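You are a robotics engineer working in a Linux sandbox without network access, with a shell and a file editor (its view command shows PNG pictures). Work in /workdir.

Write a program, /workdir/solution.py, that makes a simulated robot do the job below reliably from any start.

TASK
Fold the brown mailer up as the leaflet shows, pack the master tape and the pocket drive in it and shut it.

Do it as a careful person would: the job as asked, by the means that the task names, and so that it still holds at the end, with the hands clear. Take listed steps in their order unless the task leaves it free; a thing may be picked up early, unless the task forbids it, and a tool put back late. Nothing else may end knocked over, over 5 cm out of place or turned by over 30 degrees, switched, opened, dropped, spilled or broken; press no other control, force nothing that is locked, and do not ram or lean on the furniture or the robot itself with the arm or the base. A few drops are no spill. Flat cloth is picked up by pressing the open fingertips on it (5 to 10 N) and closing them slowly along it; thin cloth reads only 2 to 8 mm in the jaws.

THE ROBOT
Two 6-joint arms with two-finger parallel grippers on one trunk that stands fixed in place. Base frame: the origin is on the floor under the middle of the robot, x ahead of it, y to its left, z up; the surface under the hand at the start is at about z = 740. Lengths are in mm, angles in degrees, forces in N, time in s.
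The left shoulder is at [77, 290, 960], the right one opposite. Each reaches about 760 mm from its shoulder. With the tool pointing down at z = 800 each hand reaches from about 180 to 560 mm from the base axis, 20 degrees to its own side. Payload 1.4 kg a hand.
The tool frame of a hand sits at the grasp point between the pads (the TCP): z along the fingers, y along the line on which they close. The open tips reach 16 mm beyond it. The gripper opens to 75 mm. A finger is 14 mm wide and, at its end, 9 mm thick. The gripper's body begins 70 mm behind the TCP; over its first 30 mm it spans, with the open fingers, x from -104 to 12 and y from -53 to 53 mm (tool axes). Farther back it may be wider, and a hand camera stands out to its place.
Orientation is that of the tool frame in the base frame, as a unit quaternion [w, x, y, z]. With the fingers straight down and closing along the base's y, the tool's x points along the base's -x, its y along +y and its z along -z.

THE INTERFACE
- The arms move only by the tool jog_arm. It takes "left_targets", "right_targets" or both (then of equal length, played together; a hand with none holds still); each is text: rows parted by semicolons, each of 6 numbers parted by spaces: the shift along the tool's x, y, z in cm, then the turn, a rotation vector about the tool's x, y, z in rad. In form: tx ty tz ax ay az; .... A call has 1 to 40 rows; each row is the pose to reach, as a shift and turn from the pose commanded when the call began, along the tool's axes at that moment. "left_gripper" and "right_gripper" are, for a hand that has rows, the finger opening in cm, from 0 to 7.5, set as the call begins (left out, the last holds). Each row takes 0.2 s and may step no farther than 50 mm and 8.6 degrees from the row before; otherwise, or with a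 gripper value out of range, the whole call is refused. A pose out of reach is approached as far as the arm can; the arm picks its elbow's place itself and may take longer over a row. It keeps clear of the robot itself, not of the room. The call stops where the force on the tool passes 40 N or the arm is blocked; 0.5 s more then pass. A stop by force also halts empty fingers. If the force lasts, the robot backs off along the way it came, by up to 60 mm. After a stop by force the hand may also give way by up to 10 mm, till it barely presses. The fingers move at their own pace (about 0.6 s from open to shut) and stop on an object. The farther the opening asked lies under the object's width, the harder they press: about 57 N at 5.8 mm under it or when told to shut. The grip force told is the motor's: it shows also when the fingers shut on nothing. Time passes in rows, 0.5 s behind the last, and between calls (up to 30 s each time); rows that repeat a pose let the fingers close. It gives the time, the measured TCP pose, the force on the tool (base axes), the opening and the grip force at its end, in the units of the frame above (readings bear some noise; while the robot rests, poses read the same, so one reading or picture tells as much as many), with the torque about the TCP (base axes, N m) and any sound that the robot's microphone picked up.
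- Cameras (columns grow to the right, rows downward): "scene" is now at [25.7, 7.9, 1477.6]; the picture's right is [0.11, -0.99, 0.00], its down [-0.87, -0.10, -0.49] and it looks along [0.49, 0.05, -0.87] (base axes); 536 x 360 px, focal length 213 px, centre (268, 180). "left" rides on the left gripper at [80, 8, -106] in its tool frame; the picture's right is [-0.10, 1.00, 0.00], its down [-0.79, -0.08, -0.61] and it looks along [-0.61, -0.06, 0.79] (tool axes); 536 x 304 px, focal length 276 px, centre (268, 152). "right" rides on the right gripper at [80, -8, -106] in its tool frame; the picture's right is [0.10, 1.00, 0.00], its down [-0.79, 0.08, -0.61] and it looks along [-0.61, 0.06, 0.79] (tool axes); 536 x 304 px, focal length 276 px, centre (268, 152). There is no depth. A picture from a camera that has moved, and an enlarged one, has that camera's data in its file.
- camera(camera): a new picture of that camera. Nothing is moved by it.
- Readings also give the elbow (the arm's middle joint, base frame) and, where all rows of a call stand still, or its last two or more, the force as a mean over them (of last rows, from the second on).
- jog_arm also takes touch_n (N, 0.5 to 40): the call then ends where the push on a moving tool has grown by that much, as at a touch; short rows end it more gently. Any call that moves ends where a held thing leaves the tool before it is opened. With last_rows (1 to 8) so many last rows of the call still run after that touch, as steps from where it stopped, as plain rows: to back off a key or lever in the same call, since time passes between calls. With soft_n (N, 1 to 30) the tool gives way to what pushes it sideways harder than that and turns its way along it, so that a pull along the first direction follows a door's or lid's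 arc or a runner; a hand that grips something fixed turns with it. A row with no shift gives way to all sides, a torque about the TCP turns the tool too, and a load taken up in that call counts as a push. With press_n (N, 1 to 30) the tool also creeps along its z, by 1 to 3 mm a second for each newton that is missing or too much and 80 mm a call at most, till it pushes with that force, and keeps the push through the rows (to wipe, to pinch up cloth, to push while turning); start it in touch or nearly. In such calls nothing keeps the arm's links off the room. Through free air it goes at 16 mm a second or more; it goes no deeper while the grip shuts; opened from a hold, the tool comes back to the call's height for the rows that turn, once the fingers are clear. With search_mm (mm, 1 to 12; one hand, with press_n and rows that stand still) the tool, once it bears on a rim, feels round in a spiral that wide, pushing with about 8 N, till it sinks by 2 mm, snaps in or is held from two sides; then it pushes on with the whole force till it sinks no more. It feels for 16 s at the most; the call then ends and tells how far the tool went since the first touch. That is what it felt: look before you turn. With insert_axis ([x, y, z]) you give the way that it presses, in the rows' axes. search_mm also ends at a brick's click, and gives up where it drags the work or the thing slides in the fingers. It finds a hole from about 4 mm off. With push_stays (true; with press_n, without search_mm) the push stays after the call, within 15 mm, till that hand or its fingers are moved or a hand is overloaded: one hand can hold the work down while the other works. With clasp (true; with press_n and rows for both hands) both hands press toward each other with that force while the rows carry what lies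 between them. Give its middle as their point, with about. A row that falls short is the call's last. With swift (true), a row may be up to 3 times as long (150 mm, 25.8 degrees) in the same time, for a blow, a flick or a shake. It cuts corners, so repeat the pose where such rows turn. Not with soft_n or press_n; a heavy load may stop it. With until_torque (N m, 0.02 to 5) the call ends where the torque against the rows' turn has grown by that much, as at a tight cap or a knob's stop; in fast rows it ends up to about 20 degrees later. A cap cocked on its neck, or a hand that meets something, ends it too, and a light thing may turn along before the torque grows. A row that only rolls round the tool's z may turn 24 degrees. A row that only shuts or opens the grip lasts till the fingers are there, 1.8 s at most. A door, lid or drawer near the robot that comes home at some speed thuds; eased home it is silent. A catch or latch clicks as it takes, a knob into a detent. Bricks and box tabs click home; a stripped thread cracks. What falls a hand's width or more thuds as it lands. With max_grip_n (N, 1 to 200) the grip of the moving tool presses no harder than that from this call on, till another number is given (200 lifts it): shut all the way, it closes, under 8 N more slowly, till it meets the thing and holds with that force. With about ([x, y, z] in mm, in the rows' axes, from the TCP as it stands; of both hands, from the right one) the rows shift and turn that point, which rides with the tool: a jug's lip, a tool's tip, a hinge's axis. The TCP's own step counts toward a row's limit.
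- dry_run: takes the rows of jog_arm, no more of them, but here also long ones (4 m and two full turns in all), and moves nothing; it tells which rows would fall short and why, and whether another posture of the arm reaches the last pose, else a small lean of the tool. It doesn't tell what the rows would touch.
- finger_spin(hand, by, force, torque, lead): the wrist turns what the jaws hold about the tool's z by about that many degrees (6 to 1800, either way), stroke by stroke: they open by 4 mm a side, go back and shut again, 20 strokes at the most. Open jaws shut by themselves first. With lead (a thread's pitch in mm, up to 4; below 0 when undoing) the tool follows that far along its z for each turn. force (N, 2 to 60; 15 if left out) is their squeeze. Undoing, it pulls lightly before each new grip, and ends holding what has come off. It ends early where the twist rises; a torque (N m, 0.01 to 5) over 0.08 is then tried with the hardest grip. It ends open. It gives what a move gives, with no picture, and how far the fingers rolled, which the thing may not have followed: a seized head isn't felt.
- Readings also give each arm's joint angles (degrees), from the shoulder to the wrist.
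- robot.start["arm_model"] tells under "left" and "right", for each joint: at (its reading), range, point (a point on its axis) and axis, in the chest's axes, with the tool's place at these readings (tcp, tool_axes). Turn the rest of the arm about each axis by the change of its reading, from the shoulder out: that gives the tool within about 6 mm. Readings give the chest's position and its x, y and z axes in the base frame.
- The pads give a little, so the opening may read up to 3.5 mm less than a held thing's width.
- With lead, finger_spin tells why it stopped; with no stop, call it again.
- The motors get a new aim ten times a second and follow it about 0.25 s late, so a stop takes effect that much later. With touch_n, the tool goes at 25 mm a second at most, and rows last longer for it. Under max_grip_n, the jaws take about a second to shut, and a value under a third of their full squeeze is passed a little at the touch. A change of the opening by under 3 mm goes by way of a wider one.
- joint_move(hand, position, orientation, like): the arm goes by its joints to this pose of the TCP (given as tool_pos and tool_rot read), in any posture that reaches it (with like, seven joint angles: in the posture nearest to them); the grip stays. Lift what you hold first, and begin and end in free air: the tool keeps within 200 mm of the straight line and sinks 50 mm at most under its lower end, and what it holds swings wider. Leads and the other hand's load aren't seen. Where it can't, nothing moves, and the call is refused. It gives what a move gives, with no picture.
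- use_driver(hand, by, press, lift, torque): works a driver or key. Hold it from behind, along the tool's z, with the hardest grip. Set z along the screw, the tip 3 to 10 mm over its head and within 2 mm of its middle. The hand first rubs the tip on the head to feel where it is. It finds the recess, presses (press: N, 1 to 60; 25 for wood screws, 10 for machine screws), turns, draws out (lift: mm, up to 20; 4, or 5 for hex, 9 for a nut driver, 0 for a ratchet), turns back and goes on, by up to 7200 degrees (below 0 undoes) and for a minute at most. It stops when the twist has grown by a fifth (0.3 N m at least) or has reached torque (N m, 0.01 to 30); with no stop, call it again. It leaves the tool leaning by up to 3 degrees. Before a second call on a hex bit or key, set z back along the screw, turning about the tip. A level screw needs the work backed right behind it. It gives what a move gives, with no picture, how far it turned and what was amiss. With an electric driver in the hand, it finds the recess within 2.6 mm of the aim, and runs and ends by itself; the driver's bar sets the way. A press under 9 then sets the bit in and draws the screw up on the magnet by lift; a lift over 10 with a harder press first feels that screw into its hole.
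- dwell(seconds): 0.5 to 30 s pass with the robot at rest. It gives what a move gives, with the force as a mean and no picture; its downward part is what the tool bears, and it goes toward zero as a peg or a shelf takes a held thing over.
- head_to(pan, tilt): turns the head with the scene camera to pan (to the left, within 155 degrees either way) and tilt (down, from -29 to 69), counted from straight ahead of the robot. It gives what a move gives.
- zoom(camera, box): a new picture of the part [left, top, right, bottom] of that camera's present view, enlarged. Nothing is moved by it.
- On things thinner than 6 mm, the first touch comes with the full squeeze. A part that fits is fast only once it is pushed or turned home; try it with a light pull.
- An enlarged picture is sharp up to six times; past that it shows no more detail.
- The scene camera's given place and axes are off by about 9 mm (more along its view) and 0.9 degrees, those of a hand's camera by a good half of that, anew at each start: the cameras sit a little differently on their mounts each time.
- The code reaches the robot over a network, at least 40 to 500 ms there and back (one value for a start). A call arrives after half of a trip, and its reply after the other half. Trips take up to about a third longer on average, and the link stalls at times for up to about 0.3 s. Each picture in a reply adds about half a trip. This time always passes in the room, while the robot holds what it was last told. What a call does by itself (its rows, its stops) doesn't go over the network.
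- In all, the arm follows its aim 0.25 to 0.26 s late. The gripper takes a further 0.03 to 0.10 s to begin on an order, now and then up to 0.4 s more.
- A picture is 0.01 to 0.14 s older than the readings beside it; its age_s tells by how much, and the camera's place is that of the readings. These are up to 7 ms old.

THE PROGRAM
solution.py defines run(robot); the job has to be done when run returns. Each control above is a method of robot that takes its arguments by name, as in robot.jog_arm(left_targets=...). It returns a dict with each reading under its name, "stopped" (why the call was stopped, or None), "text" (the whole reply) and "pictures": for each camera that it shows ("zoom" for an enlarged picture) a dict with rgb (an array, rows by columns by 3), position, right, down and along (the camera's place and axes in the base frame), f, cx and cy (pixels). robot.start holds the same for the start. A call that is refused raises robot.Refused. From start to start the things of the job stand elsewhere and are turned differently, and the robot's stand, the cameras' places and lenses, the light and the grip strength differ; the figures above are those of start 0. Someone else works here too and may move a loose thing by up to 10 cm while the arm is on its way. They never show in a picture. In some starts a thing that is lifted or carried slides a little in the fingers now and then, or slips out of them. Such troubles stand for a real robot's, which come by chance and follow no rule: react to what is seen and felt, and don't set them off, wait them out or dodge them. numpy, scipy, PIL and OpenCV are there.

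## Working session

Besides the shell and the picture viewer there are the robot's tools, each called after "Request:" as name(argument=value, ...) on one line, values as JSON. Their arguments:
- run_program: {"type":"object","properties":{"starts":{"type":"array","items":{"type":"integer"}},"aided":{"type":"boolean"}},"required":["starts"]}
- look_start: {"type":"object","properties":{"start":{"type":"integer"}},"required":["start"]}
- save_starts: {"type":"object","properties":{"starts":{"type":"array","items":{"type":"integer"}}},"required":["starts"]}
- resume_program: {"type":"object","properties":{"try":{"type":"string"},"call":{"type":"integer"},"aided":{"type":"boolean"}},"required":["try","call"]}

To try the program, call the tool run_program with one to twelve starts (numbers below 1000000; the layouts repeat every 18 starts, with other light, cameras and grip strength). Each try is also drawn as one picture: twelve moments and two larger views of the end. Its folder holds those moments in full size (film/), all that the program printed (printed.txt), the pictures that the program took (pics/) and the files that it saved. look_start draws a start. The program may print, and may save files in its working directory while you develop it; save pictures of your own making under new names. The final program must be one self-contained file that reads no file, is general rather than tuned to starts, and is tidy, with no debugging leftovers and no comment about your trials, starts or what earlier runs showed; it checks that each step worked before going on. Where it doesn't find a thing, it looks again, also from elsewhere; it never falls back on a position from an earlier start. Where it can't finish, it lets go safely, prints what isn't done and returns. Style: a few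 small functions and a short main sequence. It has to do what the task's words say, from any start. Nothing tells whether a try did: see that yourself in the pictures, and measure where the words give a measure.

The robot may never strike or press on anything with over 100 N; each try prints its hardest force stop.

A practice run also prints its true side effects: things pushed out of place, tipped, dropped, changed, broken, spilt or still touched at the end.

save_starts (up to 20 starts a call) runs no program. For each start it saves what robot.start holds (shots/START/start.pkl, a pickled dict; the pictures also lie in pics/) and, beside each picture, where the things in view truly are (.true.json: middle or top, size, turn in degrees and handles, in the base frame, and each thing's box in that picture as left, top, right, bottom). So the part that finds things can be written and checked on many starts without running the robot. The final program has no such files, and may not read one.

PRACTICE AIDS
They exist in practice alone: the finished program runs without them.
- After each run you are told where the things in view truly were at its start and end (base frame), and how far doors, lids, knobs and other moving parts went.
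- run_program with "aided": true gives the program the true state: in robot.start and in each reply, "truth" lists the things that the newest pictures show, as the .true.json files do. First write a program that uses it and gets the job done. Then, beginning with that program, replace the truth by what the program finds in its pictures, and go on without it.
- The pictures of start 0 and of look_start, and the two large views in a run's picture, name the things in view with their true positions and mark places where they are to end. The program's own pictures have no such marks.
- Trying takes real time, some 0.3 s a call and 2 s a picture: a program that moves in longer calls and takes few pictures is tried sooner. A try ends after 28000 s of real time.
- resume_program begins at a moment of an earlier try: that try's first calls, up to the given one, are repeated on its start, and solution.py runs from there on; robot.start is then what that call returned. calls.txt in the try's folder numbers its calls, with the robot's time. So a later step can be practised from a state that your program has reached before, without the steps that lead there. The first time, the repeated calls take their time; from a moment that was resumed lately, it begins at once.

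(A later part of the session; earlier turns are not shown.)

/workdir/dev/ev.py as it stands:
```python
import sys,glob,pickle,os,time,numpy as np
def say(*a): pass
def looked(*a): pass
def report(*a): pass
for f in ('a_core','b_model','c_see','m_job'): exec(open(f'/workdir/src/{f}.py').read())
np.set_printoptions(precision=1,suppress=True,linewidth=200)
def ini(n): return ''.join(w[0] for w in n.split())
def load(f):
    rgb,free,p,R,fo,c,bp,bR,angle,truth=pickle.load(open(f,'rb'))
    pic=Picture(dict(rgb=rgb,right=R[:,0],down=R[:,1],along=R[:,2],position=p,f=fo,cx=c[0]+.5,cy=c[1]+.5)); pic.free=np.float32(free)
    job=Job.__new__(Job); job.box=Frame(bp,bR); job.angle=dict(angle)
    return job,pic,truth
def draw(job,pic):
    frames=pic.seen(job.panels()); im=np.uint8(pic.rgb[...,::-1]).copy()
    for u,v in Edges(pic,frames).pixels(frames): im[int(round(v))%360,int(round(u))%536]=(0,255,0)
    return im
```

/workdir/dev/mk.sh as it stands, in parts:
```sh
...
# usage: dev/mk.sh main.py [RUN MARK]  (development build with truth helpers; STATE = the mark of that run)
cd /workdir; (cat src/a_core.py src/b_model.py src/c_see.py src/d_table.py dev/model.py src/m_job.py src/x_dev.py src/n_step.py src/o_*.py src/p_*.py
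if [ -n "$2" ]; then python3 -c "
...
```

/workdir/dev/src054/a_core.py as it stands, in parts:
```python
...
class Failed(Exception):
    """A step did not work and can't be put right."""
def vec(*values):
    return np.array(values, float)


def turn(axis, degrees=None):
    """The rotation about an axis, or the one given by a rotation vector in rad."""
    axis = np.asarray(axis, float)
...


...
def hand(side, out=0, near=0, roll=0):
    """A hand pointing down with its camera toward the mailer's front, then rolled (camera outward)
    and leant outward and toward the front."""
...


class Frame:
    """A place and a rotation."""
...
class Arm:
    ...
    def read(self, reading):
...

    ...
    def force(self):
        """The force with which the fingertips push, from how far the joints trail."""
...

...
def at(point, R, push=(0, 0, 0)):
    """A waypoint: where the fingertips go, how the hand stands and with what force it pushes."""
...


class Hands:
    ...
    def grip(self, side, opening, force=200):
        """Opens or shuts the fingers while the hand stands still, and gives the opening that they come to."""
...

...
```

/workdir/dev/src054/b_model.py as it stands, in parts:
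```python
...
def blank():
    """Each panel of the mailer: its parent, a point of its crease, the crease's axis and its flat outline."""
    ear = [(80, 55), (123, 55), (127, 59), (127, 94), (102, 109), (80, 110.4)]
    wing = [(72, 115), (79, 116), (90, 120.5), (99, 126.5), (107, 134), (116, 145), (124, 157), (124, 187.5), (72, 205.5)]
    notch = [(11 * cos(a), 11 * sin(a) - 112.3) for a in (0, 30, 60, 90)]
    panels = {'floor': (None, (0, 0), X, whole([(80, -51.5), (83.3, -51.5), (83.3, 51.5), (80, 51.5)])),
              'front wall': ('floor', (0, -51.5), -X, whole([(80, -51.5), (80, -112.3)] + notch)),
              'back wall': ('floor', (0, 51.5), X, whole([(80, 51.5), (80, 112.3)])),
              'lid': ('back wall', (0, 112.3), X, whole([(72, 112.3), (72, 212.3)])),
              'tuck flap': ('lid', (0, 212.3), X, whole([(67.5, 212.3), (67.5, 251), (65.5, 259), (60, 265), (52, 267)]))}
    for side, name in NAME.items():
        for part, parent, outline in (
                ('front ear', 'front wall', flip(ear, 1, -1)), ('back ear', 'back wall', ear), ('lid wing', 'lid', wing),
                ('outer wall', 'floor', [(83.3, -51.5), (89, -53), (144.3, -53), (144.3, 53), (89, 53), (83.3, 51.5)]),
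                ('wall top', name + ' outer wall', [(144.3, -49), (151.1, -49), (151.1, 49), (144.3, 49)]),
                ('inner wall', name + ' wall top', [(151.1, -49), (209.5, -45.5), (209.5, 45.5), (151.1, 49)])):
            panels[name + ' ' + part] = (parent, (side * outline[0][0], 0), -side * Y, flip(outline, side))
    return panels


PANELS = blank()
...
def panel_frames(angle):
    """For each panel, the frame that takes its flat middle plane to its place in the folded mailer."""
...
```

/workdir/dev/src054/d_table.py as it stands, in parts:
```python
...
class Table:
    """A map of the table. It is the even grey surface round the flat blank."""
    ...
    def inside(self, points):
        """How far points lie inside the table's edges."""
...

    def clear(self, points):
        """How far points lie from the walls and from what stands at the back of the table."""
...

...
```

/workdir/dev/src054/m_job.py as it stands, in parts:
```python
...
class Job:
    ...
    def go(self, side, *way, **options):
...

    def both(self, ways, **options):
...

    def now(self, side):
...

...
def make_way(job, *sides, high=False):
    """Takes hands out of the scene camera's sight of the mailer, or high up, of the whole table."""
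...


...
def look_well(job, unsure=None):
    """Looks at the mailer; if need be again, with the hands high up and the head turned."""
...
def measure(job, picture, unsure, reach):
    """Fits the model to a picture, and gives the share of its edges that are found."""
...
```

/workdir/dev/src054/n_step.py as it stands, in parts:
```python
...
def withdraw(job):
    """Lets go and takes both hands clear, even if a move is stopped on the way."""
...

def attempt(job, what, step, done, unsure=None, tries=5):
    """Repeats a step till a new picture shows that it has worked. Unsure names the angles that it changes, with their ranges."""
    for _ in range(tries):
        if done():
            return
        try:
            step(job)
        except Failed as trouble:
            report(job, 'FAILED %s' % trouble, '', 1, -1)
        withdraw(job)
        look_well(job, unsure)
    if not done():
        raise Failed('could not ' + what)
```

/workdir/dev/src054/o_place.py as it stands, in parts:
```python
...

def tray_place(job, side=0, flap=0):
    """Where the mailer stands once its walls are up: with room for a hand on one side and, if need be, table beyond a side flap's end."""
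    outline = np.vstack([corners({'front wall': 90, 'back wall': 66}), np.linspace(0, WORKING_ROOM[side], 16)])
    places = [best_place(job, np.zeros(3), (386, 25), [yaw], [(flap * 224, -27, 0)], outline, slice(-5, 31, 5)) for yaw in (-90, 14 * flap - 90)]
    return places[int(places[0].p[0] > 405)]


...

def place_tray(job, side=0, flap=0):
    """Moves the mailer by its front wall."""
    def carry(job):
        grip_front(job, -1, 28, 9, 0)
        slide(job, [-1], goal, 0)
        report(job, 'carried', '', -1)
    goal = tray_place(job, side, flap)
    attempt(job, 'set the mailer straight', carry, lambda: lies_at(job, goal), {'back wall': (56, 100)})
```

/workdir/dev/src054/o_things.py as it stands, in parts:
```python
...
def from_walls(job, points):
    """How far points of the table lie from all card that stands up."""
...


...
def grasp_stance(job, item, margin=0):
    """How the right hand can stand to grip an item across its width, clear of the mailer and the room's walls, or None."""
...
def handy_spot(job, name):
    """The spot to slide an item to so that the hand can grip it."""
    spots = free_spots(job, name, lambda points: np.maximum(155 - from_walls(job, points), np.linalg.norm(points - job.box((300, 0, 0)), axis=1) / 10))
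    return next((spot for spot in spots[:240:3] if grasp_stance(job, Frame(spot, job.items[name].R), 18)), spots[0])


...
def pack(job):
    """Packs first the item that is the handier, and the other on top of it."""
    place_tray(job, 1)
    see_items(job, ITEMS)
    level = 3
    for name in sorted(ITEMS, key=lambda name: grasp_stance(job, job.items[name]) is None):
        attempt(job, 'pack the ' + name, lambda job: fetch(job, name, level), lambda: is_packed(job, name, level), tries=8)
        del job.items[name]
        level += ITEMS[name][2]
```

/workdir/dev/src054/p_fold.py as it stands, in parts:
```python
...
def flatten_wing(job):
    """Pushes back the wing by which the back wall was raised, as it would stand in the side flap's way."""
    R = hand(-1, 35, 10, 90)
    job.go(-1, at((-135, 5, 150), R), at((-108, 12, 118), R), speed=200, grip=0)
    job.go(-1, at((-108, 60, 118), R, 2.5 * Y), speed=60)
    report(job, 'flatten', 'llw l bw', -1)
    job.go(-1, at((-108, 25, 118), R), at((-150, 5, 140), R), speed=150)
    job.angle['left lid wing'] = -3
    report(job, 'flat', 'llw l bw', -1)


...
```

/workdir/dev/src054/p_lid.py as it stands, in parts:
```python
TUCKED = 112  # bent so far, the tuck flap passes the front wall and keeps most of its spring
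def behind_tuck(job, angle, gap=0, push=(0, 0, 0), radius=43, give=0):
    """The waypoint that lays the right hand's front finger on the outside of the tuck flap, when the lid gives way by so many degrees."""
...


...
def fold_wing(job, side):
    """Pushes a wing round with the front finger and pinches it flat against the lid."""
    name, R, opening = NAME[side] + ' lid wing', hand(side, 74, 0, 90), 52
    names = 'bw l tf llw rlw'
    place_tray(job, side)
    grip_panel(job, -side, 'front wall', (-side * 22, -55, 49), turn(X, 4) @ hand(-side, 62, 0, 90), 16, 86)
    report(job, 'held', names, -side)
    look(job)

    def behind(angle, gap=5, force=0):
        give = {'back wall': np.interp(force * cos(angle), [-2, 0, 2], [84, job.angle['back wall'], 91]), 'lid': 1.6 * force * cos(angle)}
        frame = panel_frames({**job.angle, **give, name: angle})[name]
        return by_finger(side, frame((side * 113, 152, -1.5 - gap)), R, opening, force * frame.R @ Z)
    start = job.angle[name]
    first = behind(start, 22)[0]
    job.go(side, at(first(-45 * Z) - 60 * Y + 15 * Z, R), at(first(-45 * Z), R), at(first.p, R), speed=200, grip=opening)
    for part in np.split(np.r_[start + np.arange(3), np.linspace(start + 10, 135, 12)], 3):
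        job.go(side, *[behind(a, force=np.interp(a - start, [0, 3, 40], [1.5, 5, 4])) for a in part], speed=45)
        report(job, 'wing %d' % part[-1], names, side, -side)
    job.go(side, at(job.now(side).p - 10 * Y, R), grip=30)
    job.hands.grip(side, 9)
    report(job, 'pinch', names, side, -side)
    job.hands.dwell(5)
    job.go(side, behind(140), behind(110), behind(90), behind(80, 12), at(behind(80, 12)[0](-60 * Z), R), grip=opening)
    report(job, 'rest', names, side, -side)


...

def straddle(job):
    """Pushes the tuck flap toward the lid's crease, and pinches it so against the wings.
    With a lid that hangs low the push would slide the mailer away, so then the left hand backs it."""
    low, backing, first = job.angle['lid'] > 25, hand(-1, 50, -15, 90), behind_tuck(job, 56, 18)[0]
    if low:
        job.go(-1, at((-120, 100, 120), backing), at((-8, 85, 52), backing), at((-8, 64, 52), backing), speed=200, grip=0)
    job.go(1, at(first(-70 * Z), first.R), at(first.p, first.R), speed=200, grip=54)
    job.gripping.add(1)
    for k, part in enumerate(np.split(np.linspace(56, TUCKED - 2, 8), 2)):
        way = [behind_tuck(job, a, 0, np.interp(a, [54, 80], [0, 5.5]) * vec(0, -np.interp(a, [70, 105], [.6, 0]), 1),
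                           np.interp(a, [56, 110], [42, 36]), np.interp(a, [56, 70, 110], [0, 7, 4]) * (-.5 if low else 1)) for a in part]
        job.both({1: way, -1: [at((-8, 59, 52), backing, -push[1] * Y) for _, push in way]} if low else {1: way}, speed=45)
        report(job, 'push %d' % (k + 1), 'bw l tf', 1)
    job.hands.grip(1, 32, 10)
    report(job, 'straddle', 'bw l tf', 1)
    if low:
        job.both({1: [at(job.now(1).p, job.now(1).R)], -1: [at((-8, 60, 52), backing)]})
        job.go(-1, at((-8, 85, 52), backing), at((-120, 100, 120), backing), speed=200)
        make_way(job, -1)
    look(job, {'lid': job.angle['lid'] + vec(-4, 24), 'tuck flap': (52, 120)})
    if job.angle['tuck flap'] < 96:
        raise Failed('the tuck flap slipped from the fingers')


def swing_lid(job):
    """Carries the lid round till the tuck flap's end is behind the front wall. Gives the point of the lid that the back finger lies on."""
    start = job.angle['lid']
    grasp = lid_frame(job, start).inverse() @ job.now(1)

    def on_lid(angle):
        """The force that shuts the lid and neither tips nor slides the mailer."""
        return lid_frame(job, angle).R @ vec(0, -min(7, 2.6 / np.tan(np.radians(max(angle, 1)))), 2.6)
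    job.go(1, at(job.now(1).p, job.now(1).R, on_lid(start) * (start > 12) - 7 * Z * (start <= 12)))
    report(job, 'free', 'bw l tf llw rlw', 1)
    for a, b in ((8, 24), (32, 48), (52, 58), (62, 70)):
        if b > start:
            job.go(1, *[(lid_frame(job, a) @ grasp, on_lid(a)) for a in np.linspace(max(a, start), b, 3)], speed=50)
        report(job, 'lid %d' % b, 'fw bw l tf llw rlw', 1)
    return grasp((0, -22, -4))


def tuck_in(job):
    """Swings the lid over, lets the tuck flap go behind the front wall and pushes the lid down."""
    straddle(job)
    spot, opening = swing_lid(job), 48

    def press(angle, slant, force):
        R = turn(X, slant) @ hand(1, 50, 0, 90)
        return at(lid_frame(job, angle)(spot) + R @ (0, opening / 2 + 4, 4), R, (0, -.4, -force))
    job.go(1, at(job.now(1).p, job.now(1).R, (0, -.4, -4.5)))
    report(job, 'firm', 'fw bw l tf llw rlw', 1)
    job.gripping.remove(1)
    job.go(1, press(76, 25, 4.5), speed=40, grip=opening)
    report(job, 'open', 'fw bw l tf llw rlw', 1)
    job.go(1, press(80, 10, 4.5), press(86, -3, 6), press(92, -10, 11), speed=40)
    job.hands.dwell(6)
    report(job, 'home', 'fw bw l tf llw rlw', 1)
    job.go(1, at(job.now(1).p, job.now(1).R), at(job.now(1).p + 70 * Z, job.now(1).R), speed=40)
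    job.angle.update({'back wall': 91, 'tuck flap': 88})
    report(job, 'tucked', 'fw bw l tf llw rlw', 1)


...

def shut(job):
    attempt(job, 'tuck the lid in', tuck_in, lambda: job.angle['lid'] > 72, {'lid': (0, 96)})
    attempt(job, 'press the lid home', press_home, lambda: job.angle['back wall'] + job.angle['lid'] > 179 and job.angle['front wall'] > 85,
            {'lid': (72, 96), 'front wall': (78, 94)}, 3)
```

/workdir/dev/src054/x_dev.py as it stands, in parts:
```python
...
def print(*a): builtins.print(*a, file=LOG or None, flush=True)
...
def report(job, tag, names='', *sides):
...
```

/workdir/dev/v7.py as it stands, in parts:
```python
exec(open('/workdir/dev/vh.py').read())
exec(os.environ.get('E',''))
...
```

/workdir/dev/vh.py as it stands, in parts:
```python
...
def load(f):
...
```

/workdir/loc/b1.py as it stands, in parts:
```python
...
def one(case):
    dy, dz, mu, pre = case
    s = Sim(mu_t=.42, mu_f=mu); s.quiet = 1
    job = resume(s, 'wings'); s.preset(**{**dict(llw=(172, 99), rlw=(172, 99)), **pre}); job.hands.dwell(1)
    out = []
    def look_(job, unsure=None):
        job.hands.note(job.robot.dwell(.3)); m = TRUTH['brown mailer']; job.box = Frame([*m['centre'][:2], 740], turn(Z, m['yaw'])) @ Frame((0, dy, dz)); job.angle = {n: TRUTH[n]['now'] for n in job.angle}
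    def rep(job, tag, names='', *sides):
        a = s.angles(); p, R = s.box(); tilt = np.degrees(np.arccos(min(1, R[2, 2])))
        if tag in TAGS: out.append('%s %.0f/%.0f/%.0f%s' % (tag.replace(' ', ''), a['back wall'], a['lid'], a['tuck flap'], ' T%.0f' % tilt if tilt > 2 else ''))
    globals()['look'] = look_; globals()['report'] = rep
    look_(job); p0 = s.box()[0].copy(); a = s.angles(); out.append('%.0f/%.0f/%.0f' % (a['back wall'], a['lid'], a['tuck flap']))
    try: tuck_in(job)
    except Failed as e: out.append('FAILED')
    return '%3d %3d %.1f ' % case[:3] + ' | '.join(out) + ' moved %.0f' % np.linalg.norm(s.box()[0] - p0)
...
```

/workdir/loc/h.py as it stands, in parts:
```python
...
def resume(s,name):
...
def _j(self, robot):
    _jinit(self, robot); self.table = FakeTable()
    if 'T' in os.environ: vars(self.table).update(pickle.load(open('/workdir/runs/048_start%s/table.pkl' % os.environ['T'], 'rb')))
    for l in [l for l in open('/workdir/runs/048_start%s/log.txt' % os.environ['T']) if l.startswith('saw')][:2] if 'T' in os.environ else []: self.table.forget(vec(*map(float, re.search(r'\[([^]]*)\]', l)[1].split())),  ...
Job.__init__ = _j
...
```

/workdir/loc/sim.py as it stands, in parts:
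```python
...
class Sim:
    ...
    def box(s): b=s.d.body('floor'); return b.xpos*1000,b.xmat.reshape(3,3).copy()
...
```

```bash
cd /workdir; cat > dev/v10.py <<'E'
exec(open('/workdir/dev/vh.py').read())
import re, multiprocessing as mp
def one(d):
    L=open(d+'/log.txt').read()
    if 'MARK tuck' not in L: return d+' -'
    seg=L[L.index('MARK tuck'):]; seg=seg[:seg.index('MARK wings')] if 'MARK wings' in seg else seg
    out=d[14:]; last=''
    for line in seg.split('\n'):
        if line.startswith('look') and last=='rest':
            n=int(re.search(r'#(\d+)',line)[1]); P,job,T=load(f'{d}/look{n:03d}.pkl')
            wing='left lid wing' if T['left lid wing']['now']>40 else 'right lid wing'
            base=dict(job.angle); box=job.box; out+=' | true %.0f/%.0f/%.0f/%.0f'%tuple(T[k]['now'] for k in ('back wall','lid','tuck flap',wing))
            for prior,unsure in VARS:
                job.box=box; job.angle={**base,'back wall':prior,'lid':0,'tuck flap':62,wing:0}
                fit_=measure(job,P,{**unsure,wing:(0,120)},24); out+='  %.0f/%.0f/%.0f/%.0f %.2f'%(*[job.angle[k] for k in ('back wall','lid','tuck flap',wing)],fit_)
        if line[:4] in ('look','rest','held','carr'): last=line[:4]
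    return out
VARS=[(84,{}),(90,{'back wall':(76,94)})]
with mp.Pool(2) as P:
    for r in P.map(one,sorted(glob.glob('/workdir/runs/05[34]_start*')),1): builtins.print(r)
E
time python3 dev/v10.py
```

```text
053_start120 | true 82/3/59/97  83/0/61/97 0.89  83/0/61/97 0.89 | true 83/3/52/98  84/-0/63/99 0.90  84/-0/63/99 0.90
053_start18 | true 84/1/58/100  85/-0/53/91 0.94  85/-0/53/91 0.94 | true 84/3/58/99  85/-1/57/102 0.93  85/-1/57/102 0.93
053_start19 | true 83/3/61/100  84/0/56/99 0.94  84/0/56/99 0.94 | true 82/5/61/99  84/-0/57/103 0.93  84/-0/57/103 0.93
053_start21 | true 85/0/58/97  84/-0/58/95 0.84  84/-0/58/95 0.84 | true 84/1/58/101  84/-0/58/97 0.86  84/-0/58/97 0.86
053_start22 | true 82/5/56/99  83/0/63/99 0.88  83/0/63/99 0.88 | true 83/3/56/99  84/-0/61/100 0.90  84/-0/61/100 0.90
053_start24 | true 83/4/57/99  84/0/64/99 0.89  84/0/64/99 0.89 | true 83/4/57/99  83/-0/63/98 0.89  83/-0/55/98 0.94
053_start26 | true 82/6/51/100  85/0/65/95 0.81  89/0/62/98 0.81 | true 83/6/44/98  86/0/62/99 0.86  90/0/60/101 0.89
053_start28 | true 84/2/59/99  84/0/56/98 0.94  84/0/56/98 0.94 | true 83/3/59/99  84/-0/56/100 0.95  84/-0/56/100 0.95
053_start32 | true 82/4/57/99  83/-0/63/98 0.85  83/-0/56/98 0.89 | true 83/4/57/99  84/-0/62/101 0.84  84/-0/62/101 0.84
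/workdir/runs/053_start33 -
/workdir/runs/053_start34 -
053_start35 | true 83/3/58/99  84/0/55/99 0.95  84/0/55/99 0.95 | true 84/2/58/101  85/-0/55/100 0.96  85/-0/55/100 0.96
054_start138 | true 83/4/60/98  84/0/56/98 0.95  84/0/56/98 0.95 | true 83/3/52/99  84/-0/62/99 0.91  84/-0/62/99 0.91
054_start37 | true 83/3/61/97  85/1/59/95 0.91  85/1/59/95 0.91 | true 84/3/60/98  85/-0/57/101 0.90  85/-0/57/101 0.90
054_start38 | true 83/3/59/102  85/-1/55/96 0.90  91/0/62/95 0.80 | true 83/3/59/100  85/-0/54/102 0.90  85/-0/62/101 0.83
054_start39 | true 85/0/57/99  85/-0/55/97 0.91  85/-0/55/97 0.91 | true 82/4/57/98  83/-0/64/99 0.87  83/-0/56/99 0.91
054_start41 | true 83/3/63/98  83/0/61/97 0.94  83/0/61/97 0.94 | true 83/2/55/100  84/-0/62/100 0.88  84/-0/62/100 0.88
054_start43 | true 82/4/58/100  83/-0/60/98 0.90  83/0/56/98 0.94 | true 84/2/58/99  83/-0/59/98 0.90  83/-0/56/98 0.93
054_start44 | true 82/4/50/98  83/0/62/98 0.88  83/0/62/98 0.88 | true 82/4/41/100  84/-0/62/102 0.89  84/-0/62/102 0.89
054_start45 | true 83/4/56/101  84/1/62/100 0.87  84/1/62/100 0.87 | true 84/2/56/101  84/0/62/100 0.90  84/0/62/100 0.90
054_start47 | true 84/2/57/97  87/-0/52/87 0.87  87/-0/59/86 0.80 | true 83/3/57/99  86/-0/52/98 0.85  86/-0/61/99 0.81
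054_start49 | true 84/3/53/92  86/0/61/94 0.88  86/0/62/94 0.88 | true 84/2/53/99  85/-0/62/99 0.90  85/-0/62/99 0.90
/workdir/runs/054_start51 -
054_start52 | true 84/1/59/99  84/1/57/96 0.91  84/1/57/96 0.91 | true 83/3/59/99  83/-0/58/99 0.92  83/-0/57/99 0.92
real	1m18.855s
user	2m29.250s
sys	0m1.180s
```

```bash
cd /workdir; python3 - <<'E'
import re
p='src/n_step.py'; s=open(p).read()
old=s[s.index('def attempt('):]
new='''def try_once(job, step, unsure=None):
    """Runs a step as far as it goes, and looks at what it has done. Unsure names the angles that it changes, with their ranges."""
    try:
        step(job)
    except Failed as trouble:
        report(job, 'FAILED %s' % trouble, '', 1, -1)
    withdraw(job)
    look_well(job, unsure)


def attempt(job, what, step, done, unsure=None, tries=5):
    """Repeats a step till a new picture shows that it has worked."""
    for _ in range(tries):
        if done():
            return
        try_once(job, step, unsure)
    if not done():
        raise Failed('could not ' + what)
'''
open(p,'w').write(s.replace(old,new))
p='src/p_lid.py'; s=open(p).read()
old=s[s.index('def straddle('):s.index('def swing_lid(')]
new='''def straddle(job):
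    """Pushes the tuck flap toward the lid's crease, and pinches it so against the wings.
    With a lid that hangs low the push would slide the mailer away, so then the left hand backs it."""
    low, backing, first = job.angle['lid'] > 25, hand(-1, 50, -15, 90), behind_tuck(job, 58, 18, radius=40)[0]
    way_in = [at(first(-70 * Z), first.R), at(first.p, first.R)]
    if low:
        job.go(-1, at((-120, 100, 120), backing), at((-8, 85, 52), backing), at((-8, 64, 52), backing), speed=200, grip=0)
    job.go(1, *way_in, speed=200, grip=54)
    for part, limit in zip(np.split(np.linspace(58, TUCKED - 2, 8), 2), (5.6, 7)):
        way = [behind_tuck(job, a, 0, np.interp(a, [56, 80], [0, 5.5]) * vec(0, -np.interp(a, [70, 105], [.6, 0]), 1),
                           np.interp(a, [58, 110], [40, 35]), np.interp(a, [58, 70, 110], [0, 4, 3]) * (-.8 if low else 1)) for a in part]
        job.both({1: way, -1: [at((-8, 59, 52), backing, -push[1] * Y) for _, push in way]} if low else {1: way}, speed=45)
        report(job, 'push %d' % (1 + (limit > 6)), 'bw l tf', 1)
        if np.linalg.norm(job.hands.arm[1].force()) > limit + 2 * low:
            job.go(1, *way_in[::-1])
            raise Failed('the tuck flap does not give way')
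    job.gripping.add(1)
    pinch = job.hands.grip(1, 27, 10)
    report(job, 'straddle', 'bw l tf', 1)
    if low:
        job.both({1: [at(job.now(1).p, job.now(1).R)], -1: [at((-8, 60, 52), backing)]})
        job.go(-1, at((-8, 85, 52), backing), at((-120, 100, 120), backing), speed=200)
        make_way(job, -1)
    if pinch < 29.5:
        raise Failed('the tuck flap slipped from the fingers')
    job.angle['lid'] += 8 if low else 4


'''
s=s.replace(old,new)
s=s.replace('''    """Swings the lid over, lets the tuck flap go behind the front wall and pushes the lid down."""
    straddle(job)
''','''    """Swings the lid over, lets the tuck flap go behind the front wall and pushes the lid down."""
''')
s=s.replace('''    report(job, 'rest', names, side, -side)
''','''    job.angle['back wall'] = 84  # it has given way so far
    report(job, 'rest', names, side, -side)
''')
old=s[s.index('def shut('):]
new='''def shut(job):
    unsure = {}

    def step(job):
        unsure.clear()
        straddle(job)
        unsure['lid'] = 40, 96
        tuck_in(job)
    for _ in range(3):
        attempt(job, 'tuck the lid in', step, lambda: job.angle['lid'] > 72, unsure)
        try_once(job, press_home, {'lid': (56, 96)})
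        if job.angle['back wall'] + job.angle['lid'] > 178:
            return
    raise Failed('could not press the lid home')
'''
s=s.replace(old,new)
open(p,'w').write(s)
E
sed -i 's/    try: tuck_in(job)/    try: straddle(job); tuck_in(job)/' loc/b1.py
sed -i "s|if tag in TAGS: out.append('%s %.0f/%.0f/%.0f%s' % (tag.replace(' ', ''), a\['back wall'\], a\['lid'\], a\['tuck flap'\], ' T%.0f' % tilt if tilt > 2 else ''))|if tag in TAGS: out.append('%s %.0f/%.0f/%.0f%s' % (tag.replace(' ', ''), a['back wall'], a['lid'], a['tuck flap'], ' T%.0f' % tilt if tilt > 2 else '') + (' F%.1f' % np.linalg.norm(job.hands.arm[1].force()) if tag[:4] == 'push' else ' op%.0f' % job.hands.arm[1].opening if tag == 'straddle' else ''))|" loc/b1.py
cat > /tmp/c2.py <<'E'
MORE=[(dy,0,1.,dict(tf=(112,tf))) for dy in (0,-8,-16,-26,8) for tf in (52,)]+[(-8,0,.8,dict(tf=(108,45)))]+[(dy,0,1.,dict(tf=(115,tf),l=(88,l),bw=(146,89))) for dy in (0,6,-6) for tf,l in ((52,48),(58,53))]
E
time CODE=/tmp/c2.py python3 loc/b1.py; grep -hE '^look' runs/054_start*/log.txt | grep -E 'l=(7[0-9]|8[0-9]|9[0-9])\(' | grep -oE 'fit [0-9.]+| (fw|bw|l|tf)=[-0-9]+\([-0-9?]+\)' | paste - - - - -
```

```text
  0   0 1.0 85/1/52 | push1 85/4/94 F4.2 | push2 85/6/112 F5.7 | straddle 84/5/115 op33 | lid24 91/17/115 | lid58 91/54/115 | lid70 91/67/115 | tucked 91/92/88 moved 6
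 -8   0 1.0 85/1/52 | push1 85/4/96 F3.7 | push2 86/6/113 F4.7 | straddle 86/5/115 op40 | lid24 91/19/115 | lid58 91/54/115 | lid70 91/66/115 | tucked 91/92/88 moved 9
-16   0 1.0 85/1/52 | push1 85/4/96 F3.3 | push2 87/6/113 F3.7 | straddle 87/5/115 op47 | lid24 91/21/115 | lid58 91/54/115 | lid70 91/64/115 | tucked 91/92/88 moved 15
-26   0 1.0 85/1/52 | push1 84/2/83 F6.9 | FAILED moved 0
  8   0 1.0 85/1/52 | push1 84/4/90 F4.7 | push2 85/5/108 F6.8 | straddle 84/3/115 op27 | FAILED moved 1
 -8   0 0.8 85/1/47 | push1 85/4/95 F3.8 | push2 86/6/113 F4.6 | straddle 86/5/115 op40 | lid24 91/20/115 | lid58 91/54/115 | lid70 91/66/115 | tucked 91/92/88 moved 8
  0   0 1.0 89/48/52 | push1 89/47/91 F6.0 | push2 86/58/109 F6.5 | straddle 84/58/115 op32 | lid24 84/61/114 | lid58 85/63/112 | lid70 87/74/110 | tucked 91/92/88 moved 8
  0   0 1.0 89/50/58 | push1 88/48/95 F6.4 | push2 87/57/114 F6.5 | straddle 84/58/115 op35 | lid24 84/61/115 | lid58 84/61/115 | lid70 86/72/115 | tucked 91/92/88 moved 7
  6   0 1.0 89/48/52 | push1 87/48/92 F6.0 | push2 84/60/108 F6.6 | straddle 84/60/115 op31 | lid24 84/60/113 | lid58 85/63/111 | lid70 87/74/109 | tucked 91/92/88 moved 4
  6   0 1.0 89/50/58 | push1 87/49/94 F6.5 | push2 84/61/111 F6.7 | straddle 84/61/115 op33 | lid24 84/62/115 | lid58 84/62/115 | lid70 86/72/114 | tucked 91/92/88 moved 4
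 -6   0 1.0 89/48/52 | push1 90/47/90 F6.0 | push2 88/57/108 F6.6 | straddle 85/58/115 op32 | lid24 85/60/114 | lid58 85/63/112 | lid70 88/74/110 | tucked 91/92/88 moved 12
 -6   0 1.0 89/50/58 | push1 89/47/94 F6.5 | push2 88/57/113 F6.6 | straddle 85/58/115 op34 | lid24 85/61/115 | lid58 85/61/115 | lid70 87/71/115 | tucked 91/92/88 moved 12
fit 0.89	 fw=87(82?)	 bw=92(91?)	 l=90(91?)	 tf=88(88?)
fit 0.91	 fw=87(82?)	 bw=92(91?)	 l=89(91?)	 tf=87(88?)
fit 0.90	 fw=88(82?)	 bw=91(91?)	 l=91(91?)	 tf=84(88?)
fit 0.89	 fw=88(82?)	 bw=91(91?)	 l=91(91?)	 tf=84(88?)
fit 0.91	 fw=88(82?)	 bw=90(90?)	 l=92(92?)	 tf=83(87?)
fit 0.84	 fw=88(82?)	 bw=90(90?)	 l=93(92?)	 tf=83(87?)
fit 0.93	 fw=88(82?)	 bw=90(91?)	 l=92(91?)	 tf=83(88?)
fit 0.85	 fw=88(82?)	 bw=90(91?)	 l=92(91?)	 tf=83(88?)
fit 0.95	 fw=81(82?)	 bw=92(91?)	 l=90(91?)	 tf=85(88?)
fit 0.92	 fw=86(90?)	 bw=91(91?)	 l=91(92?)	 tf=85(88?)
fit 0.92	 fw=86(90?)	 bw=91(91?)	 l=90(92?)	 tf=85(88?)
fit 0.94	 fw=82(82?)	 bw=92(91?)	 l=90(91?)	 tf=85(88?)
fit 0.88	 fw=86(89?)	 bw=91(91?)	 l=94(92?)	 tf=85(88?)
fit 0.90	 fw=86(89?)	 bw=91(91?)	 l=93(92?)	 tf=85(88?)
fit 0.96	 fw=81(82?)	 bw=92(91?)	 l=89(92?)	 tf=87(88?)
fit 0.95	 fw=85(90?)	 bw=93(91?)	 l=88(92?)	 tf=88(88?)
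fit 0.95	 fw=85(90?)	 bw=94(91?)	 l=88(92?)	 tf=88(88?)
fit 0.97	 fw=87(82?)	 bw=92(91?)	 l=89(92?)	 tf=88(88?)
fit 0.95	 fw=87(82?)	 bw=92(91?)	 l=89(92?)	 tf=86(88?)
fit 0.87	 fw=86(82?)	 bw=90(91?)	 l=95(91?)	 tf=88(88?)
fit 0.83	 fw=87(82?)	 bw=90(91?)	 l=94(91?)	 tf=88(88?)
real	1m20.383s
user	2m33.639s
sys	0m0.307s
```

```bash
cd /workdir; grep -E '^(saw|slid|FAILED|GAVE|MARK|look)' runs/054_start51/log.txt | sed -n '/MARK tray/,$p' | cut -c1-130 | head -30; cat dev/tb.py | head -20; ls runs/054_start51 | head -5; ls runs/054_start51/film | tail -3
```

```text
MARK tray 275
saw       #277 master tape 0.85 [ 566.5 -217.5  740.3] 133 err [ 3.5 -6.5] -1 tilt 0
saw       #277 pocket drive 0.68 [ 648.5 -125.5  740.3] -170 err [ 7.5 -8.5] -3 tilt 0
saw       #279 master tape 0.08 [359.4  23.  743.3] 92 err [-203.6  234. ] -42 tilt 0
saw       #281 master tape 0.85 [ 566.5 -217.5  740.3] 133 err [ 3.5 -6.5] -1 tilt 0
saw       #284 master tape 0.79 [ 568.  -216.   740.3] 133 err [ 5. -5.] -1 tilt 0
look      #294 fit 0.93 box [382.2  24.6 740.3] -89.6 err [ 8.2 -6.4] -0.6 tilt 0 fw=85(88?) bw=83(82?) rfe=97(89) rbe=85(89?) row
saw       #295 master tape 0.71 [382.7  31.1 743.3] -90 err [ 6.7 -6.9] -0 tilt 0
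saw       #296 pocket drive 0.03 [359.7  53.1 760.3] -90 err [-281.3  170.1] 77 tilt 0
saw       #298 pocket drive 0.68 [ 648.5 -125.5  740.3] -170 err [ 7.5 -8.5] -3 tilt 0
slid pocket drive #302 t=688 box [374  31 741] -89/0  R [238.6 157.5  16.1] F [ 1.2 -2.6 -6.9] op 0.1
look      #305 fit 0.94 box [382.2  24.6 740.3] -89.5 err [ 8.2 -6.4] -0.5 tilt 0 fw=85(88?) bw=83(82?) rfe=98(89) rbe=85(89?) row
saw       #306 pocket drive 0.03 [359.7  53.1 760.3] -90 err [-174.3  257.1] 66 tilt 0
saw       #308 pocket drive 0.69 [ 539.5 -210.5  740.3] -156 err [ 5.5 -6.5] 0 tilt 0
slid pocket drive #312 t=721 box [374  31 741] -89/0  R [236.6 155.9  16.5] F [-1.1  0.8 -7.2] op 0.1
look      #315 fit 0.94 box [382.1  24.5 740.3] -89.5 err [ 8.1 -6.5] -0.5 tilt 0 fw=85(88?) bw=83(82?) rfe=98(89) rbe=85(89?) row
saw       #316 pocket drive 0.03 [359.6  53.  760.3] -90 err [-174.4  257. ] 66 tilt 0
saw       #318 pocket drive 0.69 [ 539.5 -210.5  740.3] -156 err [ 5.5 -6.5] 0 tilt 0
slid pocket drive #322 t=756 box [374  31 741] -89/0  R [236.2 155.9  16.7] F [-1.1  0.9 -7.3] op 0.1
look      #325 fit 0.93 box [382.2  24.6 740.3] -89.5 err [ 8.2 -6.4] -0.5 tilt 0 fw=85(88?) bw=83(82?) rfe=98(89) rbe=85(89?) row
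saw       #326 pocket drive 0.03 [359.7  53.1 760.3] -90 err [-174.3  257.1] 66 tilt 0
saw       #328 pocket drive 0.69 [ 539.5 -210.5  740.3] -156 err [ 5.5 -6.5] 0 tilt 0
slid pocket drive #332 t=788 box [374  31 741] -89/0  R [236.  156.1  16.5] F [-1.2  0.9 -7.3] op 0.1
look      #335 fit 0.93 box [382.1  24.7 740.3] -89.5 err [ 8.1 -6.3] -0.5 tilt 0 fw=85(88?) bw=83(82?) rfe=98(89) rbe=86(89?) row
saw       #336 pocket drive 0.03 [359.6  53.2 760.3] -90 err [-174.4  257.2] 66 tilt 0
saw       #338 pocket drive 0.69 [ 539.5 -210.5  740.3] -156 err [ 5.5 -6.5] 0 tilt 0
slid pocket drive #342 t=824 box [374  31 741] -89/0  R [236.3 154.6  16.4] F [-1.1  1.  -7.4] op 0.1
look      #345 fit 0.93 box [382.2  24.6 740.3] -89.5 err [ 8.2 -6.4] -0.5 tilt 0 fw=85(88?) bw=83(82?) rfe=98(89) rbe=86(89?) row
saw       #346 pocket drive 0.03 [359.7  53.1 760.3] -90 err [-174.3  257.1] 66 tilt 0
saw       #348 pocket drive 0.69 [ 539.5 -210.5  740.3] -156 err [ 5.5 -6.5] 0 tilt 0
exec(open('/workdir/dev/ev.py').read())
for f in ('d_table','n_step','o_place','o_things'): exec(open(f'/workdir/src/{f}.py').read())
run=sys.argv[1]; ims=[]
for s in sys.argv[2:]:
    d=f'/workdir/runs/{run}_start{s}/'
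    job,pic,truth=load(glob.glob(d+'scene*.pkl')[0]); job.table=Table(pic,job.box); T=job.table
    pts,v=from_above(pic,pic.rgb,vec(450,0,740),450,2); im=np.uint8(v[...,::-1]*1.2).copy()
    e=T.inside(pts); c=T.clear(pts); im[np.abs(e)<2]=(0,255,0); im[np.abs(c)<2]=(0,0,255)
    def dr(box,angle,col):
        for n,f in panel_frames(angle).items():
            P=box(f(np.insert(PANELS[n][3],2,0,axis=1))); cv2.polylines(im,[np.int32((P[:,:2]-pts[0,0,:2])/2)],True,col,1)
    dr(blank_place(job),{},(255,0,0)); dr(tray_place(job,1),{'front wall':90,'back wall':66},(255,255,0))
    print(s,blank_place(job).p,blank_place(job).yaw,tray_place(job).p,tray_place(job,1).p,tray_place(job,-1).p)
    im=np.ascontiguousarray(np.transpose(im,(1,0,2))[::-1,::-1]); cv2.putText(im,s,(5,20),0,.7,(255,255,255),2); ims.append(im)
while len(ims)%3: ims.append(0*ims[0])
cv2.imwrite('/workdir/pics/s.png',np.vstack([np.hstack(ims[i:i+3]) for i in range(0,len(ims),3)]))
calls.txt
film
film.png
item036.pkl
item045.pkl
09_715s.png
10_840s.png
11_941s.png
```

```bash
cd /workdir; cat > dev/t7.py <<'E'
# coverage of handy_spot over layouts and item yaws
exec(open('/workdir/loc/h.py').read())
import multiprocessing as mp
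exec(os.environ.get('E',''))
def make(d):
    s=Sim(); s.quiet=1; job=resume(s,'tray'); job.table=Table.__new__(Table); vars(job.table).update(pickle.load(open(d+'/table.pkl','rb')))
    job.box=tray_place(job,1); job.angle.update({'back wall':83,'front wall':86}); return job
def one(d):
    job=make(d); out='%s box %s %.0f '%(d[14:],job.box.p[:2].round(),job.box.yaw); t=time.process_time()
    for yaw in range(0,180,15):
        job.items={'pocket drive':Frame((600,-150,740),turn(Z,yaw))}
        spot=handy_spot(job,'pocket drive'); item=Frame(spot,turn(Z,yaw))
        ok=[m for m in (0,6,12,18) if grasp_stance(job,item,m)]
        out+=' %d,%d:%s'%(spot[0],spot[1],max(ok) if ok else 'NO')
    return out+' %.1fs'%((time.process_time()-t)/12)
if __name__=='__main__':
  D={}
  for d in sorted(glob.glob('/workdir/runs/05[0-4]_start*')):
    if os.path.exists(d+'/table.pkl'): D[int(d.split('start')[1])%18]=d
  with mp.Pool(2) as P:
    for k,r in zip(sorted(D),P.map(one,[D[k] for k in sorted(D)],1)): builtins.print(k,r)
E
time python3 dev/t7.py
```

```text
0 053_start18 box [381. -15.] -90  380,-310:18 380,-310:18 380,-310:18 380,-310:18 380,-310:18 380,-310:18 380,-310:18 380,-310:18 380,-310:18 380,-310:18 380,-310:18 380,-310:18 0.1s
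1 054_start37 box [386.  25.] -90  400,-250:18 400,-250:18 400,-250:18 390,-240:18 440,-270:18 420,-270:18 400,-250:18 400,-250:18 400,-250:18 400,-250:18 400,-250:18 400,-250:18 0.2s
2 054_start38 box [386.  25.] -90  470,-270:18 350,-230:18 330,-230:18 470,-270:18 470,-270:18 330,-250:18 330,-250:18 470,-270:18 470,-270:18 330,-250:18 470,-270:18 470,-270:18 0.3s
3 054_start39 box [381.  65.] -90  530,-190:18 570,-170:18 510,-230:NO 510,-230:NO 510,-230:NO 570,-170:18 530,-190:18 510,-210:18 510,-230:18 530,-220:18 530,-190:18 530,-190:18 2.7s
4 053_start22 box [386.  25.] -90  390,-270:18 390,-270:18 390,-270:18 390,-270:18 390,-270:18 390,-270:18 390,-270:18 390,-270:18 390,-270:18 390,-270:18 390,-270:18 390,-270:18 0.1s
5 054_start41 box [386.  25.] -90  310,-280:18 330,-280:18 340,-300:18 360,-330:18 330,-230:18 340,-300:18 340,-300:18 340,-300:18 340,-300:18 340,-300:18 340,-300:18 350,-220:18 0.3s
6 053_start24 box [401.  35.] -90  370,-260:18 360,-290:18 350,-280:18 370,-210:18 370,-260:18 400,-260:18 400,-260:18 400,-260:18 400,-260:18 350,-280:18 370,-210:18 370,-240:18 0.8s
7 054_start43 box [386.  25.] -90  400,-300:18 350,-270:18 360,-260:18 380,-280:18 400,-290:18 380,-280:18 380,-280:18 380,-280:18 380,-280:18 380,-280:18 380,-280:18 380,-290:18 0.3s
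8 054_start44 box [386.  25.] -90  370,-230:18 370,-230:18 370,-230:18 370,-230:18 370,-230:18 340,-230:18 320,-260:18 480,-250:18 320,-240:18 480,-250:18 480,-250:18 480,-250:18 0.4s
9 054_start45 box [386.  25.] -90  320,-290:18 560,-330:18 560,-310:18 330,-230:18 360,-240:18 350,-270:18 350,-270:18 350,-270:18 350,-270:18 560,-310:18 320,-230:18 320,-230:18 1.5s
10 053_start28 box [381.   0.] -90  380,-300:18 380,-300:18 380,-300:18 380,-300:18 380,-300:18 380,-300:18 380,-300:18 380,-300:18 380,-300:18 380,-300:18 380,-300:18 380,-300:18 0.1s
11 054_start47 box [391.  40.] -90  340,-230:18 350,-270:18 380,-280:18 330,-280:18 380,-320:18 380,-270:18 380,-270:18 380,-270:18 380,-270:18 380,-270:18 380,-290:18 380,-320:18 0.7s
12 054_start138 box [381. -65.] -90  390,-390:18 390,-390:18 390,-390:18 390,-390:18 400,-410:18 410,-400:18 430,-390:18 370,-400:18 390,-390:18 390,-390:18 390,-390:18 390,-390:18 0.3s
13 054_start49 box [416.  70.] -90  380,-230:18 380,-240:18 370,-180:18 380,-200:18 380,-210:18 390,-180:18 410,-240:18 410,-240:18 410,-240:18 380,-240:18 390,-180:18 380,-200:18 0.6s
14 053_start32 box [406.  80.] -90  360,-190:18 360,-220:18 360,-250:18 350,-250:18 350,-250:18 400,-250:18 400,-230:18 400,-230:18 400,-230:18 400,-250:18 400,-270:18 350,-250:18 1.0s
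15 054_start51 box [386.  30.] -90  600,-260:NO 600,-260:NO 600,-260:NO 600,-260:NO 600,-260:NO 600,-260:NO 600,-260:NO 600,-260:NO 600,-260:NO 600,-260:NO 600,-260:NO 600,-260:NO 7.5s
16 054_start52 box [381.  45.] -90  380,-250:18 370,-240:18 380,-250:18 380,-250:18 380,-250:18 380,-250:18 380,-250:18 380,-250:18 380,-250:18 380,-250:18 380,-250:18 380,-250:18 0.2s
17 053_start35 box [411. 115.] -90  360,-150:18 380,-180:18 370,-190:18 390,-230:18 390,-250:18 390,-140:18 400,-190:18 400,-190:18 400,-190:18 380,-180:18 360,-200:18 390,-250:18 1.1s
real	2m25.394s
user	3m40.880s
sys	0m0.939s
```

```bash
cd /workdir; cat > dev/t8.py <<'E'
import sys; src=open('/workdir/dev/t7.py').read().split("if __name__")[0]; exec(src)
def pic(a):
    d,yaw=a; job=make(d); T=job.table
    pts=vec(450,-150,740)+np.insert(np.mgrid[-300:301:2,-350:351:2],2,0,axis=0).transpose(1,2,0)
    im=np.full(pts.shape,255,np.uint8); e=T.inside(pts); c=T.clear(pts); im[e<0]=200; im[c<0]=(120,120,255); im[(from_walls(job,pts)<135)]=(230,255,230)
    for n,f in panel_frames(job.angle).items():
        P=job.box(f(np.insert(PANELS[n][3],2,0,axis=1))); cv2.polylines(im,[np.int32((P[:,1::-1]-pts[0,0,1::-1])/2)],True,(255,0,0),1)
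    for i in range(0,301,8):
        for j in range(0,351,8):
            p=pts[i,j]
            if e[i,j]>15 and c[i,j]>30 and p[1]<-50:
                it=Frame(p,turn(Z,yaw))
                if grasp_stance(job,it,0): cv2.circle(im,(j,i),3 if grasp_stance(job,it,18) else 1,(0,140,0),-1)
    im=np.ascontiguousarray(im[::-1,::-1]); cv2.putText(im,'%s %d'%(d[-2:],yaw),(5,20),0,.6,(0,0,0),2); return im
with mp.Pool(2) as P: ims=P.map(pic,[('/workdir/runs/054_start%d'%s,y) for s in (51,39) for y in (25,60,110,160)],1)
cv2.imwrite('/workdir/pics/s.png',np.vstack([np.hstack(ims[:4]),np.hstack(ims[4:])]))
E
time python3 dev/t8.py
```

```text
real	1m15.796s
user	2m3.882s
sys	0m17.514s
```

View /workdir/pics/s.png

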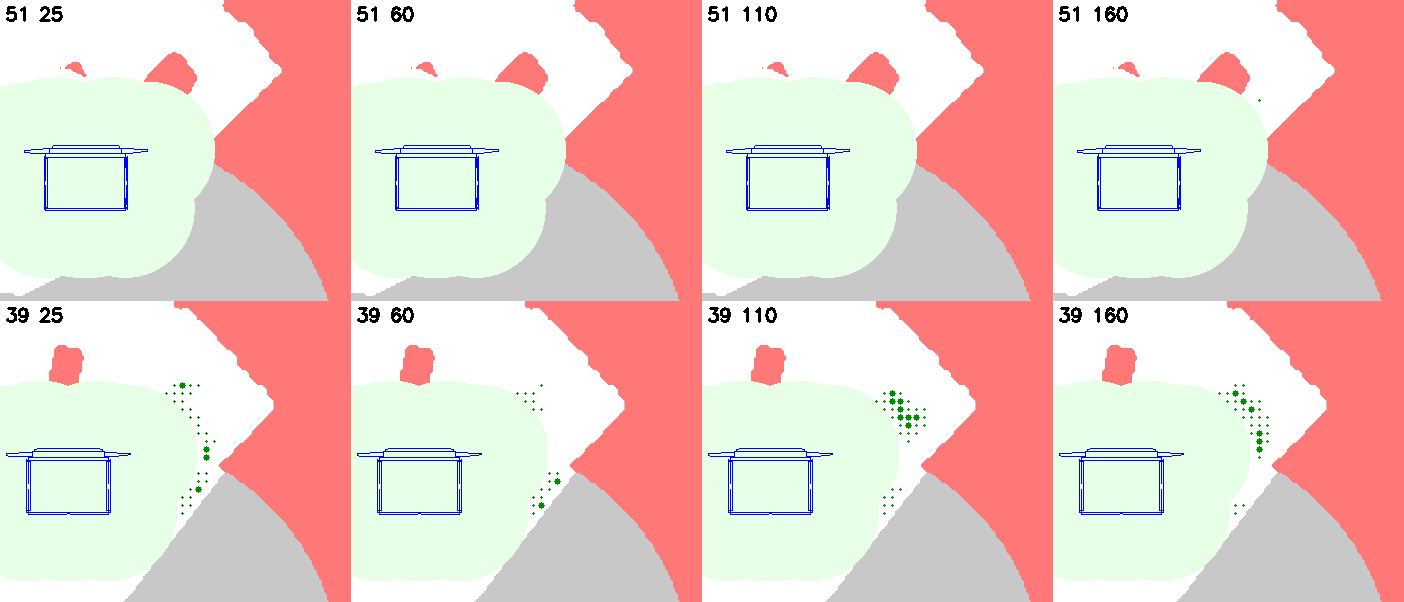

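View /workdir/runs/054_start51/film/10_840s.png

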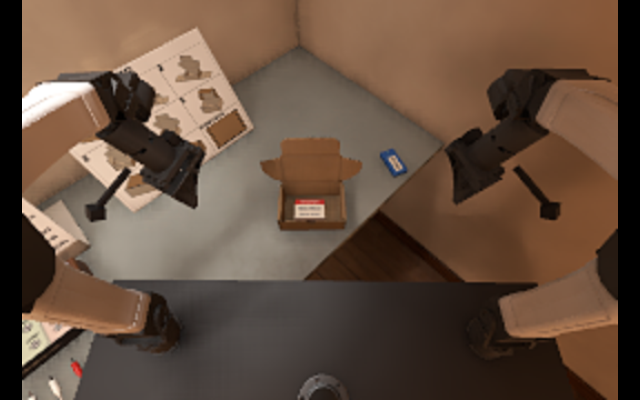

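```bash
cd /workdir; python3 - <<'E'
p='src/o_place.py'; s=open(p).read()
s=s.replace('''def tray_place(job, side=0, flap=0):
    """Where the mailer stands once its walls are up: with room for a hand on one side and, if need be, table beyond a side flap's end."""''','''def tray_place(job, side=0, flap=0, spot=(0, 0, 0)):
    """Where the mailer stands once its walls are up: with room for a hand on one side and, if need be, table beyond a side flap's end or at a spot."""''')
s=s.replace("[(flap * 224, -27, 0)], outline","[(flap * 224, -27, 0), spot], outline")
s=s.replace("def place_tray(job, side=0, flap=0):","def place_tray(job, side=0, flap=0, spot=(0, 0, 0)):").replace("goal = tray_place(job, side, flap)","goal = tray_place(job, side, flap, spot)")
open(p,'w').write(s)
p='src/o_things.py'; s=open(p).read()
s=s.replace("    place_tray(job, 1)\n    see_items","    place_tray(job, 1, spot=(270, 40, 0))\n    see_items")
s=s.replace("""    return next((spot for spot in spots[:240:3] if grasp_stance(job, Frame(spot, job.items[name].R), 18)), spots[0])""",
"""    return next((spot for margin in (18, 6) for spot in spots[:240:3] if grasp_stance(job, Frame(spot, job.items[name].R), margin)), spots[0])""")
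open(p,'w').write(s)
p='dev/t7.py'; s=open(p).read()
s=s.replace("    job.box=tray_place(job,1);","    n,lab,st,_=cv2.connectedComponentsWithStats(np.uint8(job.table.taken)); job.table.taken&=st[lab,4]>400\n    job.box=tray_place(job,1,spot=(270,40,0));")
s=s.replace("D[int(d.split('start')[1])%18]=d","D[int(d.split('start')[1])%18]=d\n  D={k:v for k,v in D.items() if k in eval(os.environ.get('K','range(18)'))}")
open(p,'w').write(s)
E
time K=1,3,15,16,12,17 python3 dev/t7.py; python3 dev/t8.py
```

```text
1 054_start37 box [386.  25.] -90  390,-270:18 390,-270:18 390,-270:18 390,-270:18 390,-270:18 390,-270:18 390,-270:18 390,-270:18 390,-270:18 390,-270:18 390,-270:18 390,-270:18 0.1s
3 054_start39 box [381.  65.] -90  480,-210:18 480,-210:18 480,-200:6 570,-150:12 540,-180:6 570,-170:18 530,-190:18 510,-210:18 500,-220:18 510,-200:18 510,-210:18 480,-210:18 2.3s
12 054_start138 box [386.  25.] -90  390,-270:18 390,-270:18 390,-270:18 390,-270:18 390,-270:18 390,-270:18 390,-270:18 390,-270:18 390,-270:18 390,-270:18 390,-270:18 390,-270:18 0.1s
15 054_start51 box [416.  90.] -90  520,-190:18 520,-180:6 520,-180:NO 520,-180:NO 520,-180:NO 520,-180:NO 530,-170:6 560,-200:18 520,-190:18 560,-200:18 520,-190:18 520,-190:18 5.2s
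16 054_start52 box [386.  25.] -90  390,-270:18 390,-270:18 390,-270:18 390,-270:18 390,-270:18 390,-270:18 390,-270:18 390,-270:18 390,-270:18 390,-270:18 390,-270:18 390,-270:18 0.1s
17 053_start35 box [386.  25.] -90  390,-270:18 390,-270:18 390,-270:18 390,-270:18 390,-270:18 390,-270:18 390,-270:18 390,-270:18 390,-270:18 390,-270:18 390,-270:18 390,-270:18 0.1s
real	1m6.849s
user	1m36.275s
sys	0m0.504s
```

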